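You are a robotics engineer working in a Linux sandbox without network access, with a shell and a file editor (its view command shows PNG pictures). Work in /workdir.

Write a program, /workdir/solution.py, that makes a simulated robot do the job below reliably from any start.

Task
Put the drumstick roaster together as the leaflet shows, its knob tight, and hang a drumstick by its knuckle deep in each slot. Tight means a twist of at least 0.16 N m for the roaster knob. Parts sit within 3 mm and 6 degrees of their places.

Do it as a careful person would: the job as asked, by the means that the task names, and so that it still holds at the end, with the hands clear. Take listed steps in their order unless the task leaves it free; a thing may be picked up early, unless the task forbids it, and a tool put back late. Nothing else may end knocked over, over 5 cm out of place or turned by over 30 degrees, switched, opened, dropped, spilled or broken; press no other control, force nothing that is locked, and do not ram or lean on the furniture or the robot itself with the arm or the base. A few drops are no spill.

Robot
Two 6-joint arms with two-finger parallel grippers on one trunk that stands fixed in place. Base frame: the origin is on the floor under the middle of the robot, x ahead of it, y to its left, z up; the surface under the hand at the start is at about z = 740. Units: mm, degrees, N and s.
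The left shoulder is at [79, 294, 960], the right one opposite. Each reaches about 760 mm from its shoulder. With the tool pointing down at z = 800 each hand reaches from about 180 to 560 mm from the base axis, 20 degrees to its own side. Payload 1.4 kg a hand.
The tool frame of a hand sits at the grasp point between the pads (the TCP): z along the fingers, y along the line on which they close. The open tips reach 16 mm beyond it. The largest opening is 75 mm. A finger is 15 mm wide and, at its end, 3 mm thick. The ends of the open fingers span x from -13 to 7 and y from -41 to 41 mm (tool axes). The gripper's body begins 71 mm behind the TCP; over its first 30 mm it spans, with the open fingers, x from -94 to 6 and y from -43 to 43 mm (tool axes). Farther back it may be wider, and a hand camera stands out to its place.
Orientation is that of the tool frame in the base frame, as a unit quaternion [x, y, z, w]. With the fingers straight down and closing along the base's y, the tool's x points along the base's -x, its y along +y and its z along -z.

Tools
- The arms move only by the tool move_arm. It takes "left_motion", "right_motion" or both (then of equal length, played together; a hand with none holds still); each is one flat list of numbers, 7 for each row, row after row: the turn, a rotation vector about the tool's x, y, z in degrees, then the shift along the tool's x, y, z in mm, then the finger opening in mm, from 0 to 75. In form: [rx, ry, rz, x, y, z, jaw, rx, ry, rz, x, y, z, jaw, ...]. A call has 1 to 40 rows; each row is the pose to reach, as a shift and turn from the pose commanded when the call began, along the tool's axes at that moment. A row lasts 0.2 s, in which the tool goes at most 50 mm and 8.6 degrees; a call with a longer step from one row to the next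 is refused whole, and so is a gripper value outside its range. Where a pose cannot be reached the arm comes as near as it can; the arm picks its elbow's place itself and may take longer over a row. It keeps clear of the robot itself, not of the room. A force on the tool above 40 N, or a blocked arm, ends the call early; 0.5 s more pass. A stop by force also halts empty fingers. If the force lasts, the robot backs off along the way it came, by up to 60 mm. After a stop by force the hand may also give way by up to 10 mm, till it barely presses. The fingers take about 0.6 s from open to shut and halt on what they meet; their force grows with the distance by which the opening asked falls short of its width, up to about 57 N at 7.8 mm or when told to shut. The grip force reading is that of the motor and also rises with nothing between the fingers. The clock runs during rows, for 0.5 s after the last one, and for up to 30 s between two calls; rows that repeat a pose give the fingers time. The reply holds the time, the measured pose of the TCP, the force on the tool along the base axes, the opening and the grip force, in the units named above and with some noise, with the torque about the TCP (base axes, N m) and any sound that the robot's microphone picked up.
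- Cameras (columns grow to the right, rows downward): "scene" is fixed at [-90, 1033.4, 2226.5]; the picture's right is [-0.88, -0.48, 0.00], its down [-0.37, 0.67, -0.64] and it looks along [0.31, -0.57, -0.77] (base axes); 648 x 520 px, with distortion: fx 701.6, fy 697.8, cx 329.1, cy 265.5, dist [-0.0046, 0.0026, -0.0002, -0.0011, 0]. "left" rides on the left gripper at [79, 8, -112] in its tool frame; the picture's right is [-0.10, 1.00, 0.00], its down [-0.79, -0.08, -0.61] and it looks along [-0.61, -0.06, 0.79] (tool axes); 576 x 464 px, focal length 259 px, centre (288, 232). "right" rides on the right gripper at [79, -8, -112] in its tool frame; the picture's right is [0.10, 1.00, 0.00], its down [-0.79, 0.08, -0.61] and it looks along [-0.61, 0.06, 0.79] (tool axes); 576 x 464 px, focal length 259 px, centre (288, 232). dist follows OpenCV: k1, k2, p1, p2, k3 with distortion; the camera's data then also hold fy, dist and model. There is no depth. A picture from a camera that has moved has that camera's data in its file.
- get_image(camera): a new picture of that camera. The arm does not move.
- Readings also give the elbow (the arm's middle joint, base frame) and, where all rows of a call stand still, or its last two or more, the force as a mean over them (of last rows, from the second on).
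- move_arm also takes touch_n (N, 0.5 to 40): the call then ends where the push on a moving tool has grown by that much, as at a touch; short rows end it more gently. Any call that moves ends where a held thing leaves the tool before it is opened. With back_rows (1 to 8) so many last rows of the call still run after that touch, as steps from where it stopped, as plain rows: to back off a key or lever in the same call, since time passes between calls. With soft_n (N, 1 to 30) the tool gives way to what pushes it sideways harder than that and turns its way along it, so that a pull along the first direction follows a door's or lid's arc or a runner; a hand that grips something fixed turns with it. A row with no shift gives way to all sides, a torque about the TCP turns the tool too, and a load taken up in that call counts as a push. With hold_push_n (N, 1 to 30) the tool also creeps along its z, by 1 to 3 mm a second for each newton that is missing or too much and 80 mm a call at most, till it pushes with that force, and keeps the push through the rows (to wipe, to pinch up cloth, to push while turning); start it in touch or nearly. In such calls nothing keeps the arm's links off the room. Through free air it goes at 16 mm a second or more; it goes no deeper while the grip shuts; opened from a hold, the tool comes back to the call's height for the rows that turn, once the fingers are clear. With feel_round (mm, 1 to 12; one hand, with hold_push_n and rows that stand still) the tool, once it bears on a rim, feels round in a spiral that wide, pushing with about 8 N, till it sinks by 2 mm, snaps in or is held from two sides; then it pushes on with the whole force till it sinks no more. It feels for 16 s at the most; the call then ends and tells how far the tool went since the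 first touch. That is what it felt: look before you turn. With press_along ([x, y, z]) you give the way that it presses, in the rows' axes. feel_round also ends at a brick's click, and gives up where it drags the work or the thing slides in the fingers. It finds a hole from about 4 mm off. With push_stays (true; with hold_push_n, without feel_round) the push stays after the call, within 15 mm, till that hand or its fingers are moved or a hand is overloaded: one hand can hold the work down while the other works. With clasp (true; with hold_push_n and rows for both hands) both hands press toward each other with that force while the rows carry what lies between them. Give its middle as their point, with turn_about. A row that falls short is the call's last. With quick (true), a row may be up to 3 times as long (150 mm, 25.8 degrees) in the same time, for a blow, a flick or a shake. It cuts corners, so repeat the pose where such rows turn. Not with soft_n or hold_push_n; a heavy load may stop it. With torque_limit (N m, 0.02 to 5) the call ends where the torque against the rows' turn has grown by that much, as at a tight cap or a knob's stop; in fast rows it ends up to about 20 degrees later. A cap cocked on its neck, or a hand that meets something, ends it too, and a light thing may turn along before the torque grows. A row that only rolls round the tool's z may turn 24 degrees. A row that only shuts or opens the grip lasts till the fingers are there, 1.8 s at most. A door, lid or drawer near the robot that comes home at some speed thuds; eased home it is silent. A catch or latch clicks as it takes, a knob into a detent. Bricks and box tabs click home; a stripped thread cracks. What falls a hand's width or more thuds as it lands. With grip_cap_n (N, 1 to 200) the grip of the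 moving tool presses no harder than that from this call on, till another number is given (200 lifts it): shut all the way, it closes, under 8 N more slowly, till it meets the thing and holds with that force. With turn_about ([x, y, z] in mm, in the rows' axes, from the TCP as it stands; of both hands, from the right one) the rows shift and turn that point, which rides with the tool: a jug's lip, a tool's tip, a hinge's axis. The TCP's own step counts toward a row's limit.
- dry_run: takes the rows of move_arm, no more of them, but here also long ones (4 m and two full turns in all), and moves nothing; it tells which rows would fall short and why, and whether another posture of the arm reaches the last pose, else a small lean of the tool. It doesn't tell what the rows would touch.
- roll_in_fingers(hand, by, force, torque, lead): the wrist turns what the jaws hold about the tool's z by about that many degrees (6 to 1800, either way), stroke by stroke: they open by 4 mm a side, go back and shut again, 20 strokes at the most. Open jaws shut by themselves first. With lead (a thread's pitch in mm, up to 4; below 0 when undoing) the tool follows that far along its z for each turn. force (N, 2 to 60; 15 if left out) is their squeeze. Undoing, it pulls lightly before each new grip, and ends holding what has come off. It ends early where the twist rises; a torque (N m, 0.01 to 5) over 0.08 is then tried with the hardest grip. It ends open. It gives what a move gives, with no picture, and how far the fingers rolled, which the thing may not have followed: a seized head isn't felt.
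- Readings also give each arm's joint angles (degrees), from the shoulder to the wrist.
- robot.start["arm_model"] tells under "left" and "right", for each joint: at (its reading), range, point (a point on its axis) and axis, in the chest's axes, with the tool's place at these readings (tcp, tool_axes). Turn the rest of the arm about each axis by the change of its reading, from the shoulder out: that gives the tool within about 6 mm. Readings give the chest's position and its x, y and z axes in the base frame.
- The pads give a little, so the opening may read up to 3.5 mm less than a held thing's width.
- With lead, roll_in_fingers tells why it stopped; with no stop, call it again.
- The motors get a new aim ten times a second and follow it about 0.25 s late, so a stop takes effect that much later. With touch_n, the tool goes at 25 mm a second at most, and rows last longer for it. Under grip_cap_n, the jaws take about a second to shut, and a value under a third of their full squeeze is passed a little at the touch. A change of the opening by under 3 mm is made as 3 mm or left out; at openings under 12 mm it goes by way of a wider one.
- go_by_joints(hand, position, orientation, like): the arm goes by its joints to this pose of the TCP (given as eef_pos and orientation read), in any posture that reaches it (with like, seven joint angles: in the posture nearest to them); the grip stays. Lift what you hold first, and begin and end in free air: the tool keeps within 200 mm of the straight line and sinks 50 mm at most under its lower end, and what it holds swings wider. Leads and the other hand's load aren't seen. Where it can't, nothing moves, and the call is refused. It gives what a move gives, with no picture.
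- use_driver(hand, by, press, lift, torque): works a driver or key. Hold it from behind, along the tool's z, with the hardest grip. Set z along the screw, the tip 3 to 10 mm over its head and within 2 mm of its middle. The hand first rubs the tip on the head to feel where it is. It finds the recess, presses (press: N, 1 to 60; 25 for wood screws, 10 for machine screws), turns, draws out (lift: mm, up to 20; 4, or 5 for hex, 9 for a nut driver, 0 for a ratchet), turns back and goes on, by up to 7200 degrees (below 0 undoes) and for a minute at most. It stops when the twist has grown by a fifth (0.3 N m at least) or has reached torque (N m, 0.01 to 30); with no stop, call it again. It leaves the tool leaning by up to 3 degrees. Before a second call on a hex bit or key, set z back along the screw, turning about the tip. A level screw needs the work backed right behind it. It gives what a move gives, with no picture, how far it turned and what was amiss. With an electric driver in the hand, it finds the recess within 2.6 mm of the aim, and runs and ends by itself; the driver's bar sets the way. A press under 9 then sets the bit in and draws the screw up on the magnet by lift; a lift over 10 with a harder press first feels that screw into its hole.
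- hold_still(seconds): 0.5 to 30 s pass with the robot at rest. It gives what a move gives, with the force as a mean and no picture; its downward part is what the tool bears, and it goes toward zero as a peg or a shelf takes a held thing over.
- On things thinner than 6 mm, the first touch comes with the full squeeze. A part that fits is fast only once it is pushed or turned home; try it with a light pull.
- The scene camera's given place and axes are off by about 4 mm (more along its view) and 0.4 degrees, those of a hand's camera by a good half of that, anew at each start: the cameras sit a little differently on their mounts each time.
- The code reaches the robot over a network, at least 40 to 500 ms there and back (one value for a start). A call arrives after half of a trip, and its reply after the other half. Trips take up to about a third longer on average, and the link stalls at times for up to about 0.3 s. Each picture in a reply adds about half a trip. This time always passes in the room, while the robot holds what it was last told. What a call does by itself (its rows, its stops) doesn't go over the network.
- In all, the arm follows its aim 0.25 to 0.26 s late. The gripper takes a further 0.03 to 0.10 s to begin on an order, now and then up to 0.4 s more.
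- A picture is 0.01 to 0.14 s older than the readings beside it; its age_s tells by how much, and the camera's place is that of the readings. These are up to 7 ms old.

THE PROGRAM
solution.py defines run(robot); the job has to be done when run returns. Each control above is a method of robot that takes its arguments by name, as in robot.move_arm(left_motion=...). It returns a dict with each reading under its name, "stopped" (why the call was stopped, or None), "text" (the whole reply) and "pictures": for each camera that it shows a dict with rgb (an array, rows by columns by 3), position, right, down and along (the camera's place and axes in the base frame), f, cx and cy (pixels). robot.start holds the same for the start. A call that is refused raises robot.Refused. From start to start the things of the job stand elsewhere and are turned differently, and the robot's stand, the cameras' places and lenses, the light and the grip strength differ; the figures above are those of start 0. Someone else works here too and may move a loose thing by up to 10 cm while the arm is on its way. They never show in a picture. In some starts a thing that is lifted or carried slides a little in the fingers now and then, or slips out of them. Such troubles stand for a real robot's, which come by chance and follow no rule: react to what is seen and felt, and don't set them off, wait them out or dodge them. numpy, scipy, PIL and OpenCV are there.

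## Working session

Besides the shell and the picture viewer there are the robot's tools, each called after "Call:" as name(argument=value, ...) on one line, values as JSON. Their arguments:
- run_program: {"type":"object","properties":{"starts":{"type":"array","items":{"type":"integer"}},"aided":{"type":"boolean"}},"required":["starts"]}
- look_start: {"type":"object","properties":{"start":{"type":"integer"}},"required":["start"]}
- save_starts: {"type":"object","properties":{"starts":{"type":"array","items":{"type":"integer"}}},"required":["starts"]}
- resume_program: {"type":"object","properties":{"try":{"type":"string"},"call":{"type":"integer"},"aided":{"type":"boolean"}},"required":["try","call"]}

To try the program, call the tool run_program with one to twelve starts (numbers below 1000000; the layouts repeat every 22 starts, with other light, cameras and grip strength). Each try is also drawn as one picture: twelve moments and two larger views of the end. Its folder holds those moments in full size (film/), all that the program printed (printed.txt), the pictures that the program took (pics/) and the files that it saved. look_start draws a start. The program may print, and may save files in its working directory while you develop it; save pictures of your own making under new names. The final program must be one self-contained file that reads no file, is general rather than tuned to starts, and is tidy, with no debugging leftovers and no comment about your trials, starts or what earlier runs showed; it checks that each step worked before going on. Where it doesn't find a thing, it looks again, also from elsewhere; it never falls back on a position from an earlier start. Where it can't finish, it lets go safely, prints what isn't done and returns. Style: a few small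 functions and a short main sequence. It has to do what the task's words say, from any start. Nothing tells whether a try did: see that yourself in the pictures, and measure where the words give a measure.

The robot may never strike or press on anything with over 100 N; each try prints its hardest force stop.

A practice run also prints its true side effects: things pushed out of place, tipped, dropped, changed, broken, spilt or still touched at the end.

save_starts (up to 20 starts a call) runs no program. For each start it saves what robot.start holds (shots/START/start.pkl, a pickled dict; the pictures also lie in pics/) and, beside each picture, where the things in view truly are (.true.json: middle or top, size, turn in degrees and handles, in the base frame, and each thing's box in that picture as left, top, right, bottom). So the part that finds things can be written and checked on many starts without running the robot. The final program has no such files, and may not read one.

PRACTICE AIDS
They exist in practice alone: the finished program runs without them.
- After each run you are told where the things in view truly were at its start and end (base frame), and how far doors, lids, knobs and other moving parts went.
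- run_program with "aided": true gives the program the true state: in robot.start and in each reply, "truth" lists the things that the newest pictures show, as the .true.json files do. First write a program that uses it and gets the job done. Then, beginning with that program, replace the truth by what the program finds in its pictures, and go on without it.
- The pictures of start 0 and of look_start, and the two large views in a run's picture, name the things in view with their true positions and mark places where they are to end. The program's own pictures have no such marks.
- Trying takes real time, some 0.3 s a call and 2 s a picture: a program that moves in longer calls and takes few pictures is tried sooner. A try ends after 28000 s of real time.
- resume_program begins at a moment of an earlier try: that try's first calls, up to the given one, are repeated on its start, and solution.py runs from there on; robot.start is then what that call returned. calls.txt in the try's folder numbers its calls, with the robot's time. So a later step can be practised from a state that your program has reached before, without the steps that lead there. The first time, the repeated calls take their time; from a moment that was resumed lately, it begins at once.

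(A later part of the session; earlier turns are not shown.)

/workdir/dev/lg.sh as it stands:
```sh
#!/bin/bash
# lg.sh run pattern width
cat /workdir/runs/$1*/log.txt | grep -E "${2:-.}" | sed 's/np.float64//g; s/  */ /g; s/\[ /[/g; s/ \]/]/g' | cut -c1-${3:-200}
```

Call:
run_program(starts=[130,132,133], aided=true)

```text
start 130: the program ran to its end; ended at 1410 s after 656 calls; force stops 0; side effects: none; picture: runs/053_start130/film.png
truly, at the start (base frame, mm): roaster pan middle [533.0, -41.0, 758.0], turned 85.0 degrees; roaster post middle [425.0, -309.0, 830.0], turned -121.0 degrees; smoke cup middle [327.0, -26.0, 756.0], turned 71.0 degrees; smoke cup lid middle [467.0, -550.0, 750.0], turned 13.0 degrees; spacer tube middle [351.0, -377.0, 775.0], turned -129.0 degrees; slotted wheel middle [550.0, -280.0, 761.0], turned -90.0 degrees; chicken drumstick middle [421.0, 383.0, 762.0], turned 150.0 degrees; chicken drumstick middle [487.0, 374.0, 762.0], turned -27.0 degrees; chicken drumstick middle [553.0, 365.0, 762.0], turned 146.0 degrees; chicken drumstick middle [620.0, 356.0, 762.0], turned -27.0 degrees; chicken drumstick middle [401.0, 243.0, 762.0], turned 151.0 degrees; chicken drumstick middle [468.0, 233.0, 762.0], turned -33.0 degrees; chicken drumstick middle [534.0, 224.0, 762.0], turned 154.0 degrees; chicken drumstick middle [600.0, 215.0, 762.0], turned -31.0 degrees; roaster knob middle [384.0, -448.0, 753.0], turned -180.0 degrees; sheet pan middle [510.0, 299.0, 746.0], turned -98.0 degrees
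truly, at the end (base frame, mm): roaster pan middle [533.0, -41.0, 758.0], turned 85.0 degrees; roaster post middle [533.0, -41.0, 838.0], turned -93.0 degrees; smoke cup middle [532.0, -41.0, 796.0], turned 112.0 degrees; smoke cup lid middle [532.0, -42.0, 816.0], turned 74.0 degrees; spacer tube middle [533.0, -43.0, 862.0], turned -42.0 degrees; slotted wheel middle [533.0, -41.0, 906.0], turned -93.0 degrees; chicken drumstick middle [421.0, 383.0, 762.0], turned 150.0 degrees; chicken drumstick middle [487.0, 374.0, 762.0], turned -27.0 degrees; chicken drumstick middle [553.0, 365.0, 762.0], turned 146.0 degrees; chicken drumstick middle [620.0, 356.0, 762.0], turned -27.0 degrees; chicken drumstick middle [401.0, 243.0, 762.0], turned 151.0 degrees; chicken drumstick middle [468.0, 233.0, 762.0], turned -33.0 degrees; chicken drumstick middle [534.0, 224.0, 762.0], turned 154.0 degrees; chicken drumstick middle [600.0, 215.0, 762.0], turned -31.0 degrees; roaster knob middle [533.0, -41.0, 936.0], turned 89.0 degrees; sheet pan middle [510.0, 299.0, 746.0], turned -98.0 degrees
trouble: the roaster post isn't where it should be
trouble: the right arm was stopped: stopped in row 6 (right hand): the held thing left the tool; the commanded pose is now the measured one
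trouble: the roaster knob won't go on
trouble: the roaster knob had to be put down, to be gripped anew
trouble: the roaster knob isn't where it should be

start 132: the program ran to its end; ended at 1036 s after 475 calls; force stops 1, the hardest at 40 N; side effects: none; picture: runs/053_start132/film.png
truly, at the start (base frame, mm): roaster pan middle [536.0, 16.0, 758.0], turned -94.0 degrees; roaster post middle [503.0, -395.0, 830.0], turned 95.0 degrees; smoke cup middle [365.0, 111.0, 756.0], turned 54.0 degrees; smoke cup lid middle [415.0, -439.0, 750.0], turned 142.0 degrees; spacer tube middle [362.0, -116.0, 775.0], turned -149.0 degrees; slotted wheel middle [550.0, -230.0, 761.0], turned -90.0 degrees; chicken drumstick middle [443.0, 401.0, 762.0], turned 163.0 degrees; chicken drumstick middle [509.0, 407.0, 762.0], turned -14.0 degrees; chicken drumstick middle [576.0, 413.0, 762.0], turned 159.0 degrees; chicken drumstick middle [643.0, 418.0, 762.0], turned -14.0 degrees; chicken drumstick middle [455.0, 259.0, 762.0], turned 164.0 degrees; chicken drumstick middle [522.0, 265.0, 762.0], turned -20.0 degrees; chicken drumstick middle [589.0, 271.0, 762.0], turned 167.0 degrees; chicken drumstick middle [655.0, 277.0, 762.0], turned -18.0 degrees; roaster knob middle [421.0, -210.0, 753.0], turned -64.0 degrees; sheet pan middle [549.0, 339.0, 746.0], turned -85.0 degrees
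truly, at the end (base frame, mm): roaster pan middle [536.0, 16.0, 758.0], turned -94.0 degrees; roaster post middle [536.0, 16.0, 838.0], turned 87.0 degrees; smoke cup middle [537.0, 17.0, 796.0], turned -10.0 degrees; smoke cup lid middle [536.0, 17.0, 816.0], turned 80.0 degrees; slotted wheel middle [535.0, 17.0, 906.0], turned -93.0 degrees; chicken drumstick middle [443.0, 401.0, 762.0], turned 163.0 degrees; chicken drumstick middle [509.0, 407.0, 762.0], turned -14.0 degrees; chicken drumstick middle [576.0, 413.0, 762.0], turned 159.0 degrees; chicken drumstick middle [643.0, 418.0, 762.0], turned -14.0 degrees; chicken drumstick middle [455.0, 259.0, 762.0], turned 164.0 degrees; chicken drumstick middle [522.0, 265.0, 762.0], turned -20.0 degrees; chicken drumstick middle [589.0, 271.0, 762.0], turned 167.0 degrees; chicken drumstick middle [655.0, 277.0, 762.0], turned -18.0 degrees; roaster knob middle [536.0, 16.0, 936.0], turned 10.0 degrees; post holder middle [560.0, -382.0, 759.0], turned -83.0 degrees; sheet pan middle [549.0, 339.0, 746.0], turned -85.0 degrees
trouble: the right arm was stopped: stopped in row 4 (right hand): the force on the tool passed its limit at 40 N (the readings are from after the stop); the commanded pose is now the measured one
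trouble: the lid had to be turned over

start 133: the program ran to its end; ended at 828 s after 388 calls; force stops 0; side effects: none; picture: runs/053_start133/film.png
truly, at the start (base frame, mm): roaster pan middle [433.0, -153.0, 758.0], turned 6.0 degrees; roaster post middle [588.0, -519.0, 830.0], turned -172.0 degrees; smoke cup middle [324.0, -366.0, 756.0], turned -59.0 degrees; spacer tube middle [373.0, -446.0, 775.0], turned 125.0 degrees; slotted wheel middle [500.0, -380.0, 761.0], turned -90.0 degrees; chicken drumstick middle [330.0, 224.0, 762.0], turned 155.0 degrees; chicken drumstick middle [397.0, 221.0, 762.0], turned -22.0 degrees; chicken drumstick middle [464.0, 218.0, 762.0], turned 151.0 degrees; chicken drumstick middle [531.0, 214.0, 762.0], turned -22.0 degrees; chicken drumstick middle [323.0, 83.0, 762.0], turned 156.0 degrees; chicken drumstick middle [390.0, 79.0, 762.0], turned -28.0 degrees; chicken drumstick middle [457.0, 76.0, 762.0], turned 159.0 degrees; chicken drumstick middle [523.0, 72.0, 762.0], turned -26.0 degrees; roaster knob middle [282.0, -501.0, 753.0], turned 153.0 degrees; sheet pan middle [427.0, 148.0, 746.0], turned -93.0 degrees
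truly, at the end (base frame, mm): roaster pan middle [433.0, -153.0, 758.0], turned 6.0 degrees; roaster post middle [433.0, -153.0, 838.0], turned -177.0 degrees; smoke cup middle [433.0, -153.0, 796.0], turned 168.0 degrees; smoke cup lid middle [432.0, -153.0, 816.0], turned -114.0 degrees; spacer tube middle [433.0, -153.0, 862.0], turned 170.0 degrees; slotted wheel middle [433.0, -153.0, 906.0], turned -86.0 degrees; chicken drumstick middle [330.0, 224.0, 762.0], turned 155.0 degrees; chicken drumstick middle [397.0, 221.0, 762.0], turned -22.0 degrees; chicken drumstick middle [464.0, 218.0, 762.0], turned 151.0 degrees; chicken drumstick middle [531.0, 214.0, 762.0], turned -22.0 degrees; chicken drumstick middle [323.0, 83.0, 762.0], turned 156.0 degrees; chicken drumstick middle [390.0, 79.0, 762.0], turned -28.0 degrees; chicken drumstick middle [457.0, 76.0, 762.0], turned 159.0 degrees; chicken drumstick middle [523.0, 72.0, 762.0], turned -26.0 degrees; roaster knob middle [433.0, -153.0, 936.0], turned -143.0 degrees; post holder middle [520.0, -520.0, 759.0], turned -90.0 degrees
trouble: the roaster post isn't where it should be
```

```bash
cd /workdir/dev; for s in 130 132 133; do echo == $s; ./lg.sh 053_start$s "FLIP|PLAN (smoke cup lid|roaster knob)|TROUBLE|put down" 170; done
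```

```text
== 130
[36 65s 103c] PLAN smoke cup lid right 4.99 tool z [0.21 -0.77 -0.61] at [473.88 -537.46 750.1] None
[41 101s 104c] FLIP failed the smoke cup lid isn't where it should be [('run', 2340), ('flip', 2331), ('fetch', 1614), ('take_hold', 1586), ('locate', 1169), ('check', 11
[43 105s 193c] PLAN roaster knob right 8.87 tool z [0.69 0.18 -0.7] at [387.47 -437. 755.35] [[-0.39 -0.92 0.]
[59 165s 194c] put down [1.83 -1.7 3.23 -0.18 -0.41 -0.07]
[62 170s 194c] FLIP failed the roaster knob had to be put down, to be gripped anew [('run', 2340), ('flip', 2331), ('fetch', 1621)]
[107 264s 212c] TROUBLE the roaster post isn't where it should be [('fit_part', 1722), ('fetch', 1614), ('take_hold', 1586), ('locate', 1169), ('check', 1148)]
[212 478s 246c] PLAN smoke cup lid right 3.0 tool z [0.61 -0.35 -0.71] at [470.61 -598.37 749.64] None
[290 627s 253c] TROUBLE the right arm was stopped: stopped in row 6 (right hand): the held thing left the tool; the commanded pose is now the measured one [('fit_part', 1
[364 792s 316c] PLAN roaster knob right 2.74 tool z [0.21 0.47 -0.86] at [424.04 -441.96 759.2] None
[419 901s 323c] TROUBLE the roaster knob won't go on [('fit_part', 1736), ('thread_on', 1764)]
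[424 916s 325c] put down [1.21 -1.86 0.91 -0.24 -0.38 0.3]
[463 989s 388c] PLAN roaster knob right 9.37 tool z [0.59 -0.34 -0.73] at [366.24 -583.69 753.32] [[-0.03 1. 0.]
[481 1057s 391c] put down [1.53 -0.19 1.44 0.31 -0.65 0.33]
[484 1062s 391c] TROUBLE the roaster knob had to be put down, to be gripped anew [('fit_part', 1722), ('fetch', 1621)]
[522 1130s 405c] PLAN roaster knob right 2.7 tool z [0.02 -0.13 -0.99] at [372.48 -213.71 760.83] None
[545 1186s 410c] TROUBLE the roaster knob isn't where it should be [('fit_part', 1736), ('thread_on', 1756), ('check', 1148)]
[550 1199s 412c] put down [-2.07 -0.07 -0.84 0.2 0.17 0.16]
[589 1272s 426c] PLAN roaster knob right 2.57 tool z [-0.15 -0.15 -0.98] at [380.89 -295.18 759.51] None
== 132
[36 66s 105c] PLAN smoke cup lid right 4.53 tool z [0.69 0.39 -0.61] at [422.43 -433.09 750.26] None
[52 126s 106c] put down [0.12 -0.88 -0.01 -0.46 -0.32 -0.04]
[55 131s 106c] FLIPPED smoke cup lid 117.58
[55 131s 183c] PLAN roaster knob left 9.2 tool z [0.01 -0.71 -0.7] at [423.93 -204.03 754.21] [[-0.85 0.52 0.]
[75 205s 185c] put down [-3.09 -1.52 2.69 -0.15 -0.31 0.06]
[78 211s 185c] FLIP failed the roaster knob had to be put down, to be gripped anew [('run', 2340), ('flip', 2331), ('fetch', 1621)]
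[187 434s 219c] PLAN smoke cup lid right 3.83 tool z [-0.18 -0.68 -0.71] at [346.75 -464.89 750.11] None
[197 463s 220c] TROUBLE the right arm was stopped: stopped in row 4 (right hand): the force on the tool passed its limit at 40 N (the readings are from after the stop); t
[235 536s 248c] PLAN smoke cup lid right 3.38 tool z [0.48 0.5 -0.73] at [346.25 -464.87 752.24] None
[252 598s 251c] put down [-2.07 5.8 -11.07 0.1 0.74 0.51]
[255 603s 251c] TROUBLE the lid had to be turned over [('fit_part', 1718), ('turn_over', 1658)]
[293 668s 277c] PLAN smoke cup lid right 3.12 tool z [0.68 -0.18 -0.71] at [513.88 -488.35 749.04] None
[394 870s 287c] PLAN roaster knob left 3.05 tool z [0.6 -0.35 -0.72] at [374.9 559.57 757.58] None
== 133
[36 68s 108c] FLIP failed no grip will do for the smoke cup lid [('run', 2340), ('flip', 2331), ('fetch', 1613), ('plan', 1496)]
[38 102s 167c] PLAN roaster knob right 8.26 tool z [0.5 0.5 -0.7] at [265.81 -504.75 755.65] [[-0.27 0.96 0.]
[55 168s 168c] put down [16.08 -0.1 4.14 -2.42 -2.31 1.47]
[58 173s 168c] FLIP failed the roaster knob had to be put down, to be gripped anew [('run', 2340), ('flip', 2331), ('fetch', 1621)]
[163 387s 192c] PLAN smoke cup lid right 2.96 tool z [0.43 -0.43 -0.79] at [466.21 -669.9 750.52] None
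[247 540s 201c] TROUBLE the roaster post isn't where it should be [('fit_part', 1736), ('thread_on', 1757), ('check', 1148)]
[252 552s 202c] put down [-0.39 1.12 0.49 0.27 0.2 -0.06]
[322 702s 225c] PLAN roaster knob right 3.32 tool z [0.22 -0.69 -0.69] at [337.12 -612.45 760.86] None
```

```bash
cd /workdir/dev && python final.py /workdir/solution.py; wc -l /workdir/solution.py; md5sum /workdir/solution.py; cp /workdir/solution.py /workdir/dev/final_v2.py; grep -nE "truth|open\(|pickle|log\(" /workdir/solution.py | head; rm -rf /workdir/runs/052_* /workdir/runs/051_*; df -h /workdir | tail -1
```

```text
undefined []
unused names ['run']
unused attrs set()
unused in edges {'eye'}
unused in edges {'eye'}
2210 lines; >120: 0 max 120 functions 216
longest [(35, 'route'), (32, 'fit_part'), (31, 'adjust'), (28, '__init__'), (27, 'refine'), (24, 'hand_over'), (23, 'search'), (23, 'plan_draw'), (22, 'meeting'), (21, 'stroke')]
2209 /workdir/solution.py
8ee201709ec828bfb75c5b1b6cbf35e7  /workdir/solution.py
513:        return cv2.GaussianBlur(np.log(self.rgb.astype(np.float32) + 14), (0, 0), 0.6)
/dev/vda        252G   15G   67G  18% /
```

Call:
run_program(starts=[1043,1050,1057,1064,1071,1078])

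```text
start 1043: the program ran to its end; ended at 2160 s after 829 calls; force stops 0; side effects: none; picture: runs/054_start1043/film.png
truly, at the start (base frame, mm): roaster pan middle [498.0, -186.0, 758.0], turned -95.0 degrees; roaster post middle [542.0, -738.0, 754.0], turned -163.0 degrees; smoke cup middle [318.0, -123.0, 756.0], turned 52.0 degrees; smoke cup lid middle [303.0, -460.0, 750.0], turned -33.0 degrees; spacer tube middle [319.0, -576.0, 775.0], turned -88.0 degrees; slotted wheel middle [500.0, -430.0, 761.0], turned -90.0 degrees; chicken drumstick middle [376.0, 247.0, 762.0], turned 146.0 degrees; chicken drumstick middle [441.0, 233.0, 762.0], turned -31.0 degrees; chicken drumstick middle [507.0, 219.0, 762.0], turned 142.0 degrees; chicken drumstick middle [572.0, 205.0, 762.0], turned -31.0 degrees; chicken drumstick middle [346.0, 108.0, 762.0], turned 147.0 degrees; chicken drumstick middle [412.0, 94.0, 762.0], turned -37.0 degrees; chicken drumstick middle [477.0, 80.0, 762.0], turned 150.0 degrees; chicken drumstick middle [543.0, 66.0, 762.0], turned -35.0 degrees; roaster knob middle [281.0, -262.0, 753.0], turned 10.0 degrees; sheet pan middle [459.0, 157.0, 746.0], turned -102.0 degrees
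truly, at the end (base frame, mm): roaster pan middle [429.0, -242.0, 758.0], turned -90.0 degrees; smoke cup middle [429.0, -243.0, 796.0], turned 21.0 degrees; smoke cup lid middle [429.0, -243.0, 816.0], turned 41.0 degrees; spacer tube middle [431.0, -242.0, 862.0], turned -12.0 degrees; slotted wheel middle [429.0, -242.0, 906.0], turned -91.0 degrees; chicken drumstick middle [476.0, -289.0, 855.0], turned -164.0 degrees; chicken drumstick middle [362.0, -242.0, 855.0], turned -117.0 degrees; chicken drumstick middle [477.0, -196.0, 855.0], turned -139.0 degrees; chicken drumstick middle [428.0, -309.0, 855.0], turned -138.0 degrees; chicken drumstick middle [381.0, -195.0, 855.0], turned -100.0 degrees; chicken drumstick middle [496.0, -243.0, 855.0], turned -117.0 degrees; chicken drumstick middle [380.0, -288.0, 855.0], turned -110.0 degrees; chicken drumstick middle [431.0, -176.0, 855.0], turned -116.0 degrees; roaster knob middle [429.0, -242.0, 929.0], turned -11.0 degrees; wheel rest middle [500.0, -430.0, 746.0], turned -90.0 degrees; post holder middle [512.0, -587.0, 759.0], turned -73.0 degrees
Starting over: the roaster post had to be put down, to be gripped anew
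Starting over: the fingers didn't close well on the smoke cup lid
The roaster is put together, and a drumstick hangs in each slot.

start 1050: the program ran to its end; ended at 1882 s after 836 calls; force stops 0; side effects: none; picture: runs/054_start1050/film.png
truly, at the start (base frame, mm): roaster pan middle [482.0, -164.0, 758.0], turned 3.0 degrees; roaster post middle [597.0, -632.0, 830.0], turned -61.0 degrees; smoke cup middle [374.0, -466.0, 756.0], turned -64.0 degrees; smoke cup lid middle [301.0, -567.0, 750.0], turned 31.0 degrees; spacer tube middle [377.0, -313.0, 775.0], turned 51.0 degrees; slotted wheel middle [552.0, -401.0, 761.0], turned -80.0 degrees; chicken drumstick middle [401.0, 231.0, 762.0], turned 160.0 degrees; chicken drumstick middle [468.0, 234.0, 762.0], turned -17.0 degrees; chicken drumstick middle [535.0, 236.0, 762.0], turned 156.0 degrees; chicken drumstick middle [602.0, 239.0, 762.0], turned -17.0 degrees; chicken drumstick middle [407.0, 90.0, 762.0], turned 161.0 degrees; chicken drumstick middle [474.0, 92.0, 762.0], turned -23.0 degrees; chicken drumstick middle [541.0, 94.0, 762.0], turned 164.0 degrees; chicken drumstick middle [607.0, 97.0, 762.0], turned -21.0 degrees; roaster knob middle [550.0, -702.0, 753.0], turned 167.0 degrees; sheet pan middle [504.0, 164.0, 746.0], turned -88.0 degrees
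truly, at the end (base frame, mm): roaster pan middle [425.0, -182.0, 758.0], turned 2.0 degrees; smoke cup middle [424.0, -183.0, 796.0], turned -65.0 degrees; smoke cup lid middle [424.0, -183.0, 816.0], turned 89.0 degrees; spacer tube middle [424.0, -181.0, 862.0], turned 64.0 degrees; slotted wheel middle [425.0, -182.0, 906.0], turned -90.0 degrees; chicken drumstick middle [378.0, -230.0, 855.0], turned -43.0 degrees; chicken drumstick middle [359.0, -183.0, 855.0], turned -127.0 degrees; chicken drumstick middle [425.0, -116.0, 855.0], turned -157.0 degrees; chicken drumstick middle [424.0, -248.0, 855.0], turned -109.0 degrees; chicken drumstick middle [472.0, -229.0, 855.0], turned -108.0 degrees; chicken drumstick middle [492.0, -181.0, 855.0], turned -146.0 degrees; chicken drumstick middle [472.0, -135.0, 855.0], turned -101.0 degrees; chicken drumstick middle [377.0, -136.0, 855.0], turned -89.0 degrees; roaster knob middle [425.0, -182.0, 929.0], turned -143.0 degrees; post holder middle [520.0, -570.0, 759.0], turned -90.0 degrees; wheel rest middle [552.0, -401.0, 746.0], turned -80.0 degrees
Starting over: there is no clear way for the right arm
Starting over: the left arm was stopped: stopped in row 9 (left hand): the held thing left the tool; the commanded pose is now the measured one
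The roaster is put together, and a drumstick hangs in each slot.

start 1057: the program ran to its end; ended at 1728 s after 701 calls; force stops 0; side effects: none; picture: runs/054_start1057/film.png
truly, at the start (base frame, mm): roaster pan middle [433.0, -153.0, 758.0], turned 6.0 degrees; roaster post middle [588.0, -519.0, 830.0], turned -172.0 degrees; smoke cup middle [324.0, -366.0, 756.0], turned -59.0 degrees; smoke cup lid middle [486.0, -663.0, 750.0], turned -174.0 degrees; spacer tube middle [373.0, -446.0, 775.0], turned 125.0 degrees; slotted wheel middle [500.0, -380.0, 761.0], turned -90.0 degrees; chicken drumstick middle [330.0, 224.0, 762.0], turned 155.0 degrees; chicken drumstick middle [397.0, 221.0, 762.0], turned -22.0 degrees; chicken drumstick middle [464.0, 218.0, 762.0], turned 151.0 degrees; chicken drumstick middle [531.0, 214.0, 762.0], turned -22.0 degrees; chicken drumstick middle [323.0, 83.0, 762.0], turned 156.0 degrees; chicken drumstick middle [390.0, 79.0, 762.0], turned -28.0 degrees; chicken drumstick middle [457.0, 76.0, 762.0], turned 159.0 degrees; chicken drumstick middle [523.0, 72.0, 762.0], turned -26.0 degrees; roaster knob middle [282.0, -501.0, 753.0], turned 153.0 degrees; sheet pan middle [427.0, 148.0, 746.0], turned -93.0 degrees
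truly, at the end (base frame, mm): roaster pan middle [433.0, -153.0, 758.0], turned 6.0 degrees; smoke cup middle [433.0, -155.0, 796.0], turned 173.0 degrees; smoke cup lid middle [434.0, -155.0, 816.0], turned -113.0 degrees; spacer tube middle [433.0, -155.0, 862.0], turned 157.0 degrees; slotted wheel middle [433.0, -154.0, 906.0], turned -85.0 degrees; chicken drumstick middle [484.0, -196.0, 855.0], turned -126.0 degrees; chicken drumstick middle [367.0, -161.0, 855.0], turned -120.0 degrees; chicken drumstick middle [381.0, -112.0, 855.0], turned -75.0 degrees; chicken drumstick middle [440.0, -220.0, 855.0], turned -121.0 degrees; chicken drumstick middle [390.0, -204.0, 855.0], turned -104.0 degrees; chicken drumstick middle [500.0, -146.0, 855.0], turned -170.0 degrees; chicken drumstick middle [475.0, -102.0, 855.0], turned -85.0 degrees; chicken drumstick middle [426.0, -88.0, 855.0], turned -151.0 degrees; roaster knob middle [433.0, -153.0, 929.0], turned -130.0 degrees; post holder middle [520.0, -520.0, 759.0], turned -90.0 degrees; wheel rest middle [500.0, -380.0, 746.0], turned -90.0 degrees
The roaster is put together, and a drumstick hangs in each slot.

start 1064: the program ran to its end; ended at 1821 s after 789 calls; force stops 0; side effects: none; picture: runs/054_start1064/film.png
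truly, at the start (base frame, mm): roaster pan middle [521.0, -86.0, 758.0], turned -85.0 degrees; roaster post middle [424.0, -499.0, 830.0], turned -112.0 degrees; smoke cup middle [386.0, -275.0, 756.0], turned -91.0 degrees; smoke cup lid middle [356.0, -388.0, 750.0], turned 119.0 degrees; spacer tube middle [572.0, -594.0, 775.0], turned 71.0 degrees; slotted wheel middle [550.0, -330.0, 761.0], turned -90.0 degrees; chicken drumstick middle [418.0, 304.0, 762.0], turned 159.0 degrees; chicken drumstick middle [485.0, 305.0, 762.0], turned -18.0 degrees; chicken drumstick middle [552.0, 307.0, 762.0], turned 155.0 degrees; chicken drumstick middle [619.0, 308.0, 762.0], turned -18.0 degrees; chicken drumstick middle [421.0, 162.0, 762.0], turned 160.0 degrees; chicken drumstick middle [488.0, 163.0, 762.0], turned -24.0 degrees; chicken drumstick middle [555.0, 165.0, 762.0], turned 163.0 degrees; chicken drumstick middle [622.0, 166.0, 762.0], turned -22.0 degrees; roaster knob middle [489.0, -466.0, 753.0], turned 2.0 degrees; post holder middle [570.0, -470.0, 759.0], turned -90.0 degrees
truly, at the end (base frame, mm): roaster pan middle [440.0, -145.0, 758.0], turned -88.0 degrees; smoke cup middle [440.0, -145.0, 796.0], turned 123.0 degrees; smoke cup lid middle [439.0, -147.0, 816.0], turned 179.0 degrees; spacer tube middle [439.0, -147.0, 862.0], turned 129.0 degrees; slotted wheel middle [440.0, -146.0, 906.0], turned -85.0 degrees; chicken drumstick middle [490.0, -189.0, 855.0], turned -161.0 degrees; chicken drumstick middle [373.0, -151.0, 855.0], turned -114.0 degrees; chicken drumstick middle [484.0, -96.0, 855.0], turned -144.0 degrees; chicken drumstick middle [434.0, -79.0, 855.0], turned -125.0 degrees; chicken drumstick middle [388.0, -104.0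, 855.0], turned -108.0 degrees; chicken drumstick middle [506.0, -140.0, 855.0], turned -156.0 degrees; chicken drumstick middle [397.0, -197.0, 855.0], turned -44.0 degrees; chicken drumstick middle [444.0, -212.0, 855.0], turned -96.0 degrees; roaster knob middle [440.0, -146.0, 929.0], turned 46.0 degrees; post holder middle [570.0, -470.0, 759.0], turned -90.0 degrees; wheel rest middle [550.0, -330.0, 746.0], turned -90.0 degrees
Starting over: the fingers didn't close well on the roaster knob
The roaster is put together, and a drumstick hangs in each slot.

start 1071: the program ran to its end; ended at 1664 s after 731 calls; force stops 0; side effects: none; picture: runs/054_start1071/film.png
truly, at the start (base frame, mm): roaster pan middle [515.0, -85.0, 758.0], turned 86.0 degrees; roaster post middle [329.0, -446.0, 830.0], turned 179.0 degrees; smoke cup middle [333.0, -98.0, 756.0], turned -36.0 degrees; smoke cup lid middle [342.0, -244.0, 750.0], turned -158.0 degrees; spacer tube middle [349.0, -559.0, 775.0], turned 149.0 degrees; slotted wheel middle [550.0, -330.0, 761.0], turned -90.0 degrees; chicken drumstick middle [439.0, 345.0, 762.0], turned 149.0 degrees; chicken drumstick middle [505.0, 334.0, 762.0], turned -28.0 degrees; chicken drumstick middle [571.0, 324.0, 762.0], turned 145.0 degrees; chicken drumstick middle [638.0, 313.0, 762.0], turned -29.0 degrees; chicken drumstick middle [417.0, 205.0, 762.0], turned 150.0 degrees; chicken drumstick middle [483.0, 194.0, 762.0], turned -34.0 degrees; chicken drumstick middle [549.0, 183.0, 762.0], turned 153.0 degrees; chicken drumstick middle [615.0, 173.0, 762.0], turned -32.0 degrees; roaster knob middle [520.0, -603.0, 753.0], turned -45.0 degrees; post holder middle [570.0, -470.0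, 759.0], turned -90.0 degrees
truly, at the end (base frame, mm): roaster pan middle [440.0, -144.0, 758.0], turned 90.0 degrees; smoke cup middle [439.0, -144.0, 796.0], turned 37.0 degrees; smoke cup lid middle [441.0, -143.0, 816.0], turned -177.0 degrees; spacer tube middle [439.0, -145.0, 862.0], turned -110.0 degrees; slotted wheel middle [440.0, -144.0, 906.0], turned -93.0 degrees; chicken drumstick middle [373.0, -142.0, 855.0], turned -123.0 degrees; chicken drumstick middle [506.0, -149.0, 855.0], turned -121.0 degrees; chicken drumstick middle [490.0, -100.0, 855.0], turned -170.0 degrees; chicken drumstick middle [394.0, -96.0, 855.0], turned -85.0 degrees; chicken drumstick middle [437.0, -211.0, 855.0], turned -84.0 degrees; chicken drumstick middle [390.0, -189.0, 855.0], turned -75.0 degrees; chicken drumstick middle [442.0, -77.0, 855.0], turned -90.0 degrees; chicken drumstick middle [484.0, -194.0, 855.0], turned -78.0 degrees; roaster knob middle [440.0, -144.0, 929.0], turned -20.0 degrees; post holder middle [570.0, -470.0, 759.0], turned -90.0 degrees; wheel rest middle [550.0, -330.0, 746.0], turned -90.0 degrees
The roaster is put together, and a drumstick hangs in each slot.

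start 1078: the program ran to its end; ended at 1662 s after 741 calls; force stops 0; side effects: none; picture: runs/054_start1078/film.png
truly, at the start (base frame, mm): roaster pan middle [536.0, 16.0, 758.0], turned -94.0 degrees; roaster post middle [503.0, -395.0, 830.0], turned 95.0 degrees; smoke cup middle [365.0, 111.0, 756.0], turned 54.0 degrees; smoke cup lid middle [415.0, -439.0, 750.0], turned 142.0 degrees; spacer tube middle [362.0, -116.0, 775.0], turned -149.0 degrees; slotted wheel middle [550.0, -230.0, 761.0], turned -90.0 degrees; chicken drumstick middle [443.0, 401.0, 762.0], turned 163.0 degrees; chicken drumstick middle [509.0, 407.0, 762.0], turned -14.0 degrees; chicken drumstick middle [576.0, 413.0, 762.0], turned 159.0 degrees; chicken drumstick middle [643.0, 418.0, 762.0], turned -14.0 degrees; chicken drumstick middle [455.0, 259.0, 762.0], turned 164.0 degrees; chicken drumstick middle [522.0, 265.0, 762.0], turned -20.0 degrees; chicken drumstick middle [589.0, 271.0, 762.0], turned 167.0 degrees; chicken drumstick middle [655.0, 277.0, 762.0], turned -18.0 degrees; roaster knob middle [421.0, -210.0, 753.0], turned -64.0 degrees; post holder middle [560.0, -382.0, 759.0], turned -83.0 degrees
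truly, at the end (base frame, mm): roaster pan middle [403.0, -133.0, 758.0], turned -96.0 degrees; smoke cup middle [403.0, -133.0, 796.0], turned 95.0 degrees; smoke cup lid middle [404.0, -133.0, 816.0], turned 154.0 degrees; spacer tube middle [403.0, -132.0, 862.0], turned 173.0 degrees; slotted wheel middle [402.0, -133.0, 906.0], turned -97.0 degrees; chicken drumstick middle [410.0, -67.0, 855.0], turned -74.0 degrees; chicken drumstick middle [468.0, -139.0, 855.0], turned -134.0 degrees; chicken drumstick middle [348.0, -172.0, 855.0], turned -139.0 degrees; chicken drumstick middle [442.0, -186.0, 855.0], turned -75.0 degrees; chicken drumstick middle [392.0, -198.0, 855.0], turned -45.0 degrees; chicken drumstick middle [454.0, -91.0, 855.0], turned -104.0 degrees; chicken drumstick middle [336.0, -124.0, 855.0], turned -97.0 degrees; chicken drumstick middle [360.0, -81.0, 855.0], turned -75.0 degrees; roaster knob middle [402.0, -133.0, 929.0], turned -34.0 degrees; post holder middle [560.0, -382.0, 759.0], turned -83.0 degrees; sheet pan middle [549.0, 339.0, 746.0], turned -85.0 degrees
The roaster is put together, and a drumstick hangs in each slot.
```

View /workdir/runs/054_start1043/film.png

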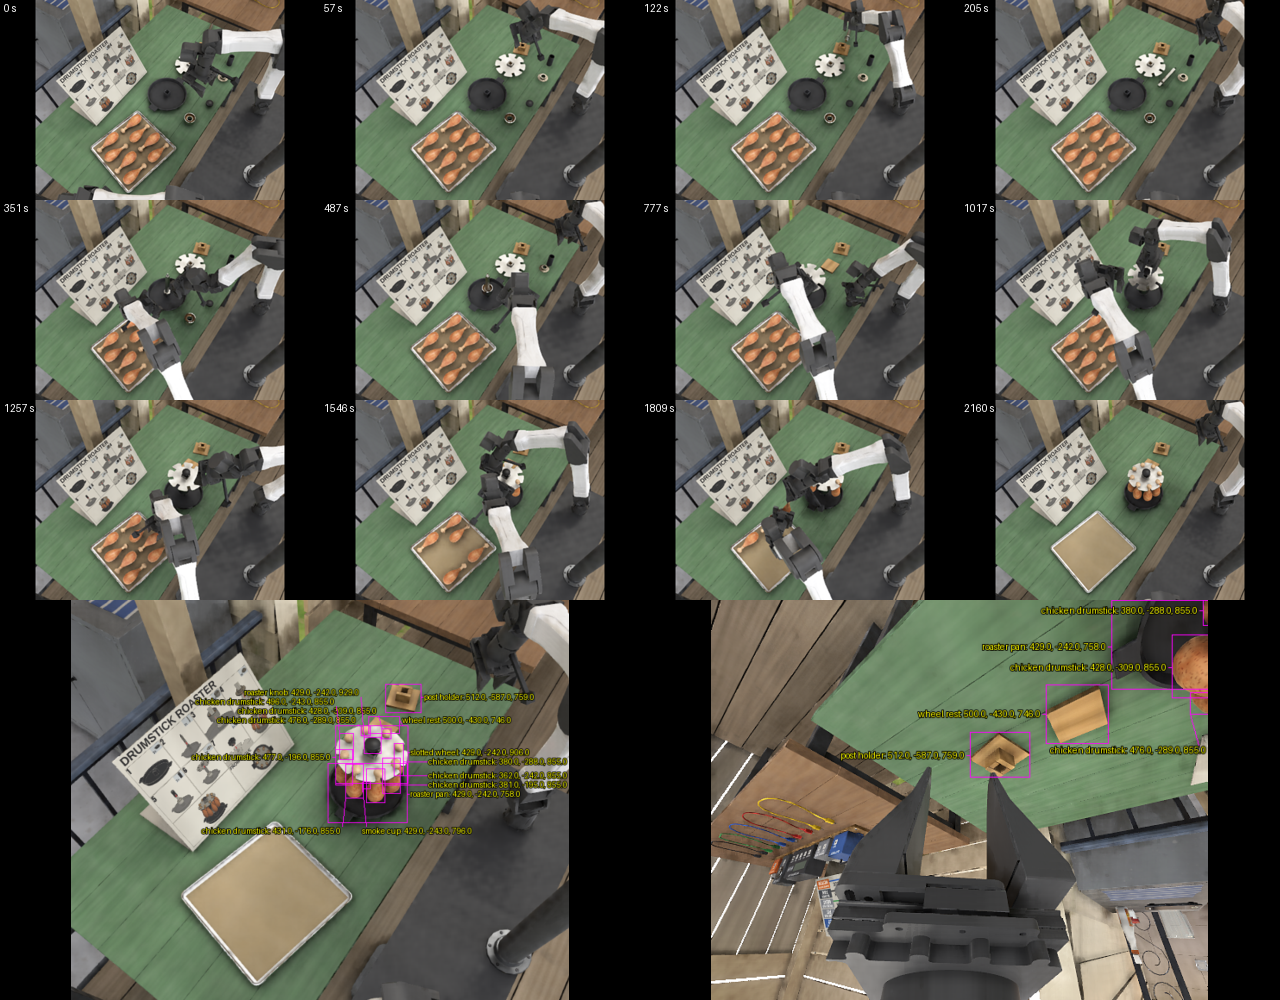

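```bash
df -h /workdir | tail -1; ls /workdir/runs/054_start1043; grep -n -i "roll_in\|torque" /workdir/runs/054_start1043/calls.txt | cut -c1-260 | tail -8
```

```text
/dev/vda        252G   15G   67G  19% /
calls.txt
film
film.png
pics
printed.txt
solution.py
```

```bash
cd /workdir; head -c 600 runs/054_start1043/calls.txt; echo; grep -n -i "TIGHT\|torque" solution.py | cut -c1-170
```

```text
1 1.8 s hold_still
2 3.7 s hold_still
3 6.9 s move_arm
4 10.8 s move_arm
5 13.2 s move_arm
6 13.6 s get_image
7 16.6 s move_arm
8 17.0 s get_image
9 21.4 s move_arm
10 21.9 s get_image
11 25.2 s move_arm
12 25.7 s get_image
13 28.7 s move_arm
14 29.1 s get_image
15 31.9 s move_arm
16 32.4 s get_image
17 36.5 s move_arm
18 37.0 s get_image
19 43.0 s move_arm
20 45.1 s move_arm
21 45.6 s get_image
22 49.0 s move_arm
23 49.4 s get_image
24 53.2 s move_arm
25 53.7 s get_image
26 56.7 s move_arm
27 57.1 s get_image
28 61.5 s move_arm
29 61.9 s get_image
30 65.1 s move_arm
31 65.5 s get_image
32 68.
448:        torques = (np.cross(moments, -UP) * axes).sum(1) * 9.81e-3
449:        return np.array([np.ones(6), torques, np.tanh(torques / 0.05)])
946:        self.things, self.built, self.tight = [], [], False
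1753:# ---------------------------------------------------------------- drawing the pan near, tightening the knob
1848:def stroke(arm, tools, force, torque, pace, back=0):
1849:    """Grip the knob and turn it through these poses; tells whether the twist grew by `torque` on the way.
1857:        arm.slide(*tools[1:], pace=pace, torque_limit=torque)
1860:        if "torque" not in str(stop):
1879:def tighten(cell, arm):
1880:    """Screw the knob down till the twist rises, and then turn it tight with a firm grip."""
1893:            cell.tight = True
1896:    if not cell.tight:
1897:        raise Trouble("the knob doesn't get tight")
2151:    for slot in set(range(SLOTS)) - set(hanging(cell)) if cell.tight else ():
2179:    steps += [("tighten the knob", lambda: (draw_pan(cell, cell.right), tighten(cell, cell.right)))] * (not cell.tight)
```

Call:
run_program(starts=[1085,1092,1099,1106,1113,1125])

```text
start 1085: the program ran to its end; ended at 2215 s after 877 calls; force stops 0; side effects: none; picture: runs/055_start1085/film.png
truly, at the start (base frame, mm): roaster pan middle [470.0, -80.0, 758.0], turned -90.0 degrees; roaster post middle [284.0, -375.0, 830.0], turned 107.0 degrees; smoke cup middle [299.0, -292.0, 756.0], turned 109.0 degrees; smoke cup lid middle [323.0, -556.0, 750.0], turned 93.0 degrees; spacer tube middle [293.0, -466.0, 775.0], turned 71.0 degrees; slotted wheel middle [469.0, -315.0, 761.0], turned 95.0 degrees; chicken drumstick middle [340.0, 328.0, 762.0], turned 159.0 degrees; chicken drumstick middle [407.0, 329.0, 762.0], turned -18.0 degrees; chicken drumstick middle [474.0, 330.0, 762.0], turned 155.0 degrees; chicken drumstick middle [541.0, 331.0, 762.0], turned -19.0 degrees; chicken drumstick middle [342.0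, 186.0, 762.0], turned 160.0 degrees; chicken drumstick middle [409.0, 187.0, 762.0], turned -25.0 degrees; chicken drumstick middle [476.0, 188.0, 762.0], turned 163.0 degrees; chicken drumstick middle [543.0, 189.0, 762.0], turned -23.0 degrees; roaster knob middle [430.0, -561.0, 753.0], turned -76.0 degrees; sheet pan middle [442.0, 259.0, 746.0], turned -89.0 degrees
truly, at the end (base frame, mm): roaster pan middle [415.0, -114.0, 758.0], turned -92.0 degrees; smoke cup middle [414.0, -113.0, 796.0], turned 177.0 degrees; smoke cup lid middle [414.0, -113.0, 816.0], turned 164.0 degrees; spacer tube middle [414.0, -114.0, 862.0], turned 169.0 degrees; slotted wheel middle [414.0, -114.0, 906.0], turned 87.0 degrees; chicken drumstick middle [411.0, -180.0, 855.0], turned 175.0 degrees; chicken drumstick middle [482.0, -116.0, 855.0], turned -170.0 degrees; chicken drumstick middle [364.0, -157.0, 855.0], turned -104.0 degrees; chicken drumstick middle [369.0, -66.0, 855.0], turned -65.0 degrees; chicken drumstick middle [416.0, -47.0, 855.0], turned -41.0 degrees; chicken drumstick middle [464.0, -70.0, 855.0], turned -140.0 degrees; chicken drumstick middle [348.0, -110.0, 855.0], turned -62.0 degrees; chicken drumstick middle [458.0, -164.0, 855.0], turned -54.0 degrees; roaster knob middle [415.0, -114.0, 929.0], turned -17.0 degrees; post holder middle [520.0, -470.0, 759.0], turned -90.0 degrees; wheel rest middle [500.0, -330.0, 746.0], turned -90.0 degrees
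Starting over: the right arm was stopped: out of reach
Starting over: the left arm was stopped: stopped in row 9 (left hand): the held thing left the tool; the commanded pose is now the measured one
Starting over: the left arm was stopped: stopped in row 10 (left hand): the held thing left the tool; the commanded pose is now the measured one
The roaster is put together, and a drumstick hangs in each slot.

start 1092: the program ran to its end; ended at 1681 s after 740 calls; force stops 0; side effects: none; picture: runs/055_start1092/film.png
truly, at the start (base frame, mm): roaster pan middle [558.0, -54.0, 758.0], turned -9.0 degrees; roaster post middle [308.0, -421.0, 830.0], turned -4.0 degrees; smoke cup middle [492.0, -519.0, 756.0], turned 122.0 degrees; smoke cup lid middle [326.0, -210.0, 750.0], turned 18.0 degrees; spacer tube middle [315.0, -96.0, 775.0], turned 86.0 degrees; slotted wheel middle [550.0, -280.0, 761.0], turned -90.0 degrees; chicken drumstick middle [439.0, 361.0, 762.0], turned 153.0 degrees; chicken drumstick middle [506.0, 355.0, 762.0], turned -24.0 degrees; chicken drumstick middle [573.0, 349.0, 762.0], turned 149.0 degrees; chicken drumstick middle [640.0, 343.0, 762.0], turned -25.0 degrees; chicken drumstick middle [426.0, 220.0, 762.0], turned 154.0 degrees; chicken drumstick middle [493.0, 214.0, 762.0], turned -31.0 degrees; chicken drumstick middle [560.0, 208.0, 762.0], turned 157.0 degrees; chicken drumstick middle [627.0, 202.0, 762.0], turned -29.0 degrees; roaster knob middle [357.0, -487.0, 753.0], turned -105.0 degrees; post holder middle [570.0, -420.0, 759.0], turned -90.0 degrees
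truly, at the end (base frame, mm): roaster pan middle [411.0, -132.0, 758.0], turned -13.0 degrees; smoke cup middle [410.0, -132.0, 796.0], turned -175.0 degrees; smoke cup lid middle [410.0, -133.0, 816.0], turned -28.0 degrees; spacer tube middle [410.0, -133.0, 862.0], turned 41.0 degrees; slotted wheel middle [410.0, -133.0, 906.0], turned -105.0 degrees; chicken drumstick middle [428.0, -68.0, 855.0], turned -71.0 degrees; chicken drumstick middle [475.0, -149.0, 855.0], turned -122.0 degrees; chicken drumstick middle [467.0, -97.0, 855.0], turned -115.0 degrees; chicken drumstick middle [377.0, -75.0, 855.0], turned -83.0 degrees; chicken drumstick middle [394.0, -197.0, 855.0], turned -40.0 degrees; chicken drumstick middle [353.0, -167.0, 855.0], turned -122.0 degrees; chicken drumstick middle [346.0, -117.0, 855.0], turned -51.0 degrees; chicken drumstick middle [445.0, -189.0, 855.0], turned -70.0 degrees; roaster knob middle [410.0, -132.0, 929.0], turned -105.0 degrees; post holder middle [570.0, -420.0, 759.0], turned -90.0 degrees; sheet pan middle [533.0, 281.0, 746.0], turned -95.0 degrees
The roaster is put together, and a drumstick hangs in each slot.

start 1099: the program ran to its end; ended at 2316 s after 1010 calls; force stops 0; side effects: none; picture: runs/055_start1099/film.png
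truly, at the start (base frame, mm): roaster pan middle [554.0, 25.0, 758.0], turned -93.0 degrees; roaster post middle [613.0, -386.0, 830.0], turned -92.0 degrees; smoke cup middle [372.0, -213.0, 756.0], turned -157.0 degrees; smoke cup lid middle [362.0, -444.0, 750.0], turned -92.0 degrees; spacer tube middle [402.0, -347.0, 775.0], turned -43.0 degrees; slotted wheel middle [542.0, -220.0, 761.0], turned -85.0 degrees; chicken drumstick middle [382.0, 426.0, 762.0], turned 157.0 degrees; chicken drumstick middle [449.0, 424.0, 762.0], turned -20.0 degrees; chicken drumstick middle [516.0, 423.0, 762.0], turned 153.0 degrees; chicken drumstick middle [583.0, 421.0, 762.0], turned -21.0 degrees; chicken drumstick middle [379.0, 284.0, 762.0], turned 158.0 degrees; chicken drumstick middle [446.0, 282.0, 762.0], turned -26.0 degrees; chicken drumstick middle [513.0, 281.0, 762.0], turned 161.0 degrees; chicken drumstick middle [580.0, 279.0, 762.0], turned -24.0 degrees; roaster knob middle [491.0, -486.0, 753.0], turned 94.0 degrees; post holder middle [559.0, -376.0, 759.0], turned -91.0 degrees
truly, at the end (base frame, mm): roaster pan middle [411.0, -116.0, 758.0], turned -87.0 degrees; smoke cup middle [410.0, -117.0, 796.0], turned -97.0 degrees; smoke cup lid middle [411.0, -117.0, 816.0], turned -64.0 degrees; spacer tube middle [412.0, -116.0, 862.0], turned -30.0 degrees; slotted wheel middle [411.0, -117.0, 906.0], turned -84.0 degrees; chicken drumstick middle [462.0, -160.0, 855.0], turned -113.0 degrees; chicken drumstick middle [345.0, -124.0, 855.0], turned -72.0 degrees; chicken drumstick middle [478.0, -109.0, 855.0], turned -96.0 degrees; chicken drumstick middle [359.0, -73.0, 855.0], turned -56.0 degrees; chicken drumstick middle [417.0, -184.0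, 855.0], turned 175.0 degrees; chicken drumstick middle [454.0, -65.0, 855.0], turned -90.0 degrees; chicken drumstick middle [369.0, -167.0, 855.0], turned -78.0 degrees; chicken drumstick middle [406.0, -51.0, 855.0], turned -74.0 degrees; roaster knob middle [411.0, -117.0, 929.0], turned 138.0 degrees; sheet pan middle [481.0, 353.0, 746.0], turned -91.0 degrees; post holder middle [559.0, -376.0, 759.0], turned -91.0 degrees
Starting over: the smoke cup lid isn't where it should be
Starting over: the right arm was stopped: stopped in row 23 (right hand): the held thing left the tool; the commanded pose is now the measured one
Starting over: the left arm was stopped: stopped in row 33 (left hand): the held thing left the tool; the commanded pose is now the measured one
Starting over: the left arm was stopped: stopped in row 6 (left hand): the held thing left the tool; the commanded pose is now the measured one
Starting over: the left arm was stopped: stopped in row 8 (left hand): the held thing left the tool; the commanded pose is now the measured one
The roaster is put together, and a drumstick hangs in each slot.

start 1106: the program ran to its end; ended at 2027 s after 800 calls; force stops 0; side effects: none; picture: runs/055_start1106/film.png
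truly, at the start (base frame, mm): roaster pan middle [531.0, -18.0, 758.0], turned 87.0 degrees; roaster post middle [316.0, -408.0, 830.0], turned -32.0 degrees; smoke cup middle [415.0, -348.0, 756.0], turned 16.0 degrees; smoke cup lid middle [342.0, -197.0, 750.0], turned -73.0 degrees; spacer tube middle [482.0, -446.0, 775.0], turned -65.0 degrees; slotted wheel middle [583.0, -270.0, 761.0], turned 1.0 degrees; chicken drumstick middle [430.0, 418.0, 762.0], turned 143.0 degrees; chicken drumstick middle [494.0, 400.0, 762.0], turned -34.0 degrees; chicken drumstick middle [559.0, 382.0, 762.0], turned 139.0 degrees; chicken drumstick middle [623.0, 363.0, 762.0], turned -35.0 degrees; chicken drumstick middle [391.0, 281.0, 762.0], turned 144.0 degrees; chicken drumstick middle [456.0, 263.0, 762.0], turned -41.0 degrees; chicken drumstick middle [520.0, 245.0, 762.0], turned 146.0 degrees; chicken drumstick middle [585.0, 227.0, 762.0], turned -39.0 degrees; roaster knob middle [446.0, -521.0, 753.0], turned 162.0 degrees; post holder middle [570.0, -420.0, 759.0], turned -90.0 degrees
truly, at the end (base frame, mm): roaster pan middle [398.0, -132.0, 758.0], turned 94.0 degrees; smoke cup middle [399.0, -133.0, 796.0], turned 24.0 degrees; smoke cup lid middle [399.0, -133.0, 816.0], turned -114.0 degrees; slotted wheel middle [398.0, -133.0, 906.0], turned 5.0 degrees; chicken drumstick middle [356.0, -184.0, 855.0], turned -107.0 degrees; chicken drumstick middle [332.0, -139.0, 855.0], turned -92.0 degrees; chicken drumstick middle [465.0, -128.0, 855.0], turned -117.0 degrees; chicken drumstick middle [392.0, -66.0, 855.0], turned -74.0 degrees; chicken drumstick middle [405.0, -199.0, 855.0], turned -113.0 degrees; chicken drumstick middle [449.0,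 -176.0, 855.0], turned -73.0 degrees; chicken drumstick middle [442.0, -82.0, 855.0], turned -104.0 degrees; chicken drumstick middle [347.0, -91.0, 855.0], turned -58.0 degrees; roaster knob middle [398.0, -133.0, 929.0], turned -175.0 degrees; sheet pan middle [507.0, 322.0, 746.0], turned -106.0 degrees; post holder middle [570.0, -420.0, 759.0], turned -90.0 degrees; wheel rest middle [551.0, -288.0, 746.0], turned -90.0 degrees
Starting over: the right arm was stopped: stopped in row 5 (right hand): the held thing left the tool; the commanded pose is now the measured one
The roaster is put together, and a drumstick hangs in each slot.

start 1113: the program ran to its end; ended at 1662 s after 763 calls; force stops 0; side effects: none; picture: runs/055_start1113/film.png
truly, at the start (base frame, mm): roaster pan middle [546.0, -181.0, 758.0], turned 95.0 degrees; roaster post middle [465.0, -395.0, 830.0], turned -106.0 degrees; smoke cup middle [388.0, -429.0, 756.0], turned 2.0 degrees; smoke cup lid middle [427.0, -539.0, 750.0], turned 2.0 degrees; spacer tube middle [416.0, -628.0, 775.0], turned -100.0 degrees; slotted wheel middle [606.0, -425.0, 761.0], turned -87.0 degrees; chicken drumstick middle [451.0, 260.0, 762.0], turned 144.0 degrees; chicken drumstick middle [516.0, 244.0, 762.0], turned -33.0 degrees; chicken drumstick middle [581.0, 228.0, 762.0], turned 140.0 degrees; chicken drumstick middle [646.0, 211.0, 762.0], turned -33.0 degrees; chicken drumstick middle [416.0, 122.0, 762.0], turned 145.0 degrees; chicken drumstick middle [481.0, 106.0, 762.0], turned -39.0 degrees; chicken drumstick middle [546.0, 90.0, 762.0], turned 148.0 degrees; chicken drumstick middle [611.0, 74.0, 762.0], turned -37.0 degrees; roaster knob middle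 [512.0, -649.0, 753.0], turned 142.0 degrees; post holder middle [620.0, -570.0, 759.0], turned -90.0 degrees
truly, at the end (base frame, mm): roaster pan middle [458.0, -262.0, 758.0], turned 96.0 degrees; smoke cup middle [457.0, -261.0, 796.0], turned 5.0 degrees; smoke cup lid middle [457.0, -262.0, 816.0], turned 36.0 degrees; spacer tube middle [457.0, -262.0, 862.0], turned -49.0 degrees; slotted wheel middle [458.0, -262.0, 906.0], turned -82.0 degrees; chicken drumstick middle [524.0, -254.0, 855.0], turned -162.0 degrees; chicken drumstick middle [405.0, -221.0, 855.0], turned -172.0 degrees; chicken drumstick middle [497.0, -208.0, 855.0], turned -143.0 degrees; chicken drumstick middle [450.0, -196.0, 855.0], turned -101.0 degrees; chicken drumstick middle [392.0, -271.0, 855.0], turned -91.0 degrees; chicken drumstick middle [511.0, -302.0, 855.0], turned -150.0 degrees; chicken drumstick middle [417.0, -315.0, 855.0], turned -91.0 degrees; chicken drumstick middle [466.0, -328.0, 855.0], turned -128.0 degrees; roaster knob middle [458.0, -262.0, 929.0], turned -174.0 degrees; wheel rest middle [606.0, -425.0, 746.0], turned -87.0 degrees; post holder middle [620.0, -570.0, 759.0], turned -90.0 degrees
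The roaster is put together, and a drumstick hangs in each slot.

start 1125: the program ran to its end; ended at 1996 s after 796 calls; force stops 0; side effects: none; picture: runs/055_start1125/film.png
truly, at the start (base frame, mm): roaster pan middle [570.0, 20.0, 758.0], turned -90.0 degrees; roaster post middle [546.0, -469.0, 753.0], turned 33.0 degrees; smoke cup middle [413.0, -71.0, 756.0], turned 108.0 degrees; smoke cup lid middle [489.0, -448.0, 750.0], turned 49.0 degrees; spacer tube middle [494.0, -199.0, 775.0], turned -164.0 degrees; slotted wheel middle [672.0, -216.0, 758.0], turned -87.0 degrees; chicken drumstick middle [405.0, 429.0, 762.0], turned 165.0 degrees; chicken drumstick middle [472.0, 438.0, 762.0], turned -12.0 degrees; chicken drumstick middle [538.0, 446.0, 762.0], turned 161.0 degrees; chicken drumstick middle [605.0, 455.0, 762.0], turned -12.0 degrees; chicken drumstick middle [423.0, 288.0, 762.0], turned 166.0 degrees; chicken drumstick middle [489.0, 297.0, 762.0], turned -18.0 degrees; chicken drumstick middle [556.0, 305.0, 762.0], turned 169.0 degrees; chicken drumstick middle [622.0, 314.0, 762.0], turned -16.0 degrees; roaster knob middle [412.0, -246.0, 753.0], turned -129.0 degrees; wheel rest middle [605.0, -229.0, 746.0], turned -88.0 degrees
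truly, at the end (base frame, mm): roaster pan middle [423.0, -250.0, 758.0], turned -83.0 degrees; smoke cup middle [423.0, -249.0, 796.0], turned 145.0 degrees; smoke cup lid middle [424.0, -249.0, 816.0], turned 74.0 degrees; spacer tube middle [423.0, -252.0, 862.0], turned -95.0 degrees; slotted wheel middle [423.0, -250.0, 906.0], turned -80.0 degrees; chicken drumstick middle [461.0, -196.0, 855.0], turned -112.0 degrees; chicken drumstick middle [369.0, -213.0, 855.0], turned -139.0 degrees; chicken drumstick middle [478.0, -288.0, 855.0], turned -139.0 degrees; chicken drumstick middle [434.0, -316.0, 855.0], turned -98.0 degrees; chicken drumstick middle [385.0, -305.0, 855.0], turned -88.0 degrees; chicken drumstick middle [489.0, -240.0, 855.0], turned -147.0 degrees; chicken drumstick middle [358.0, -263.0, 855.0], turned -100.0 degrees; chicken drumstick middle [412.0, -184.0, 855.0], turned -130.0 degrees; roaster knob middle [423.0, -250.0, 929.0], turned -76.0 degrees; sheet pan middle [514.0, 371.0, 746.0], turned -83.0 degrees
Starting over: the roaster post can't be brought to its place as it is held
The roaster is put together, and a drumstick hangs in each slot.
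```

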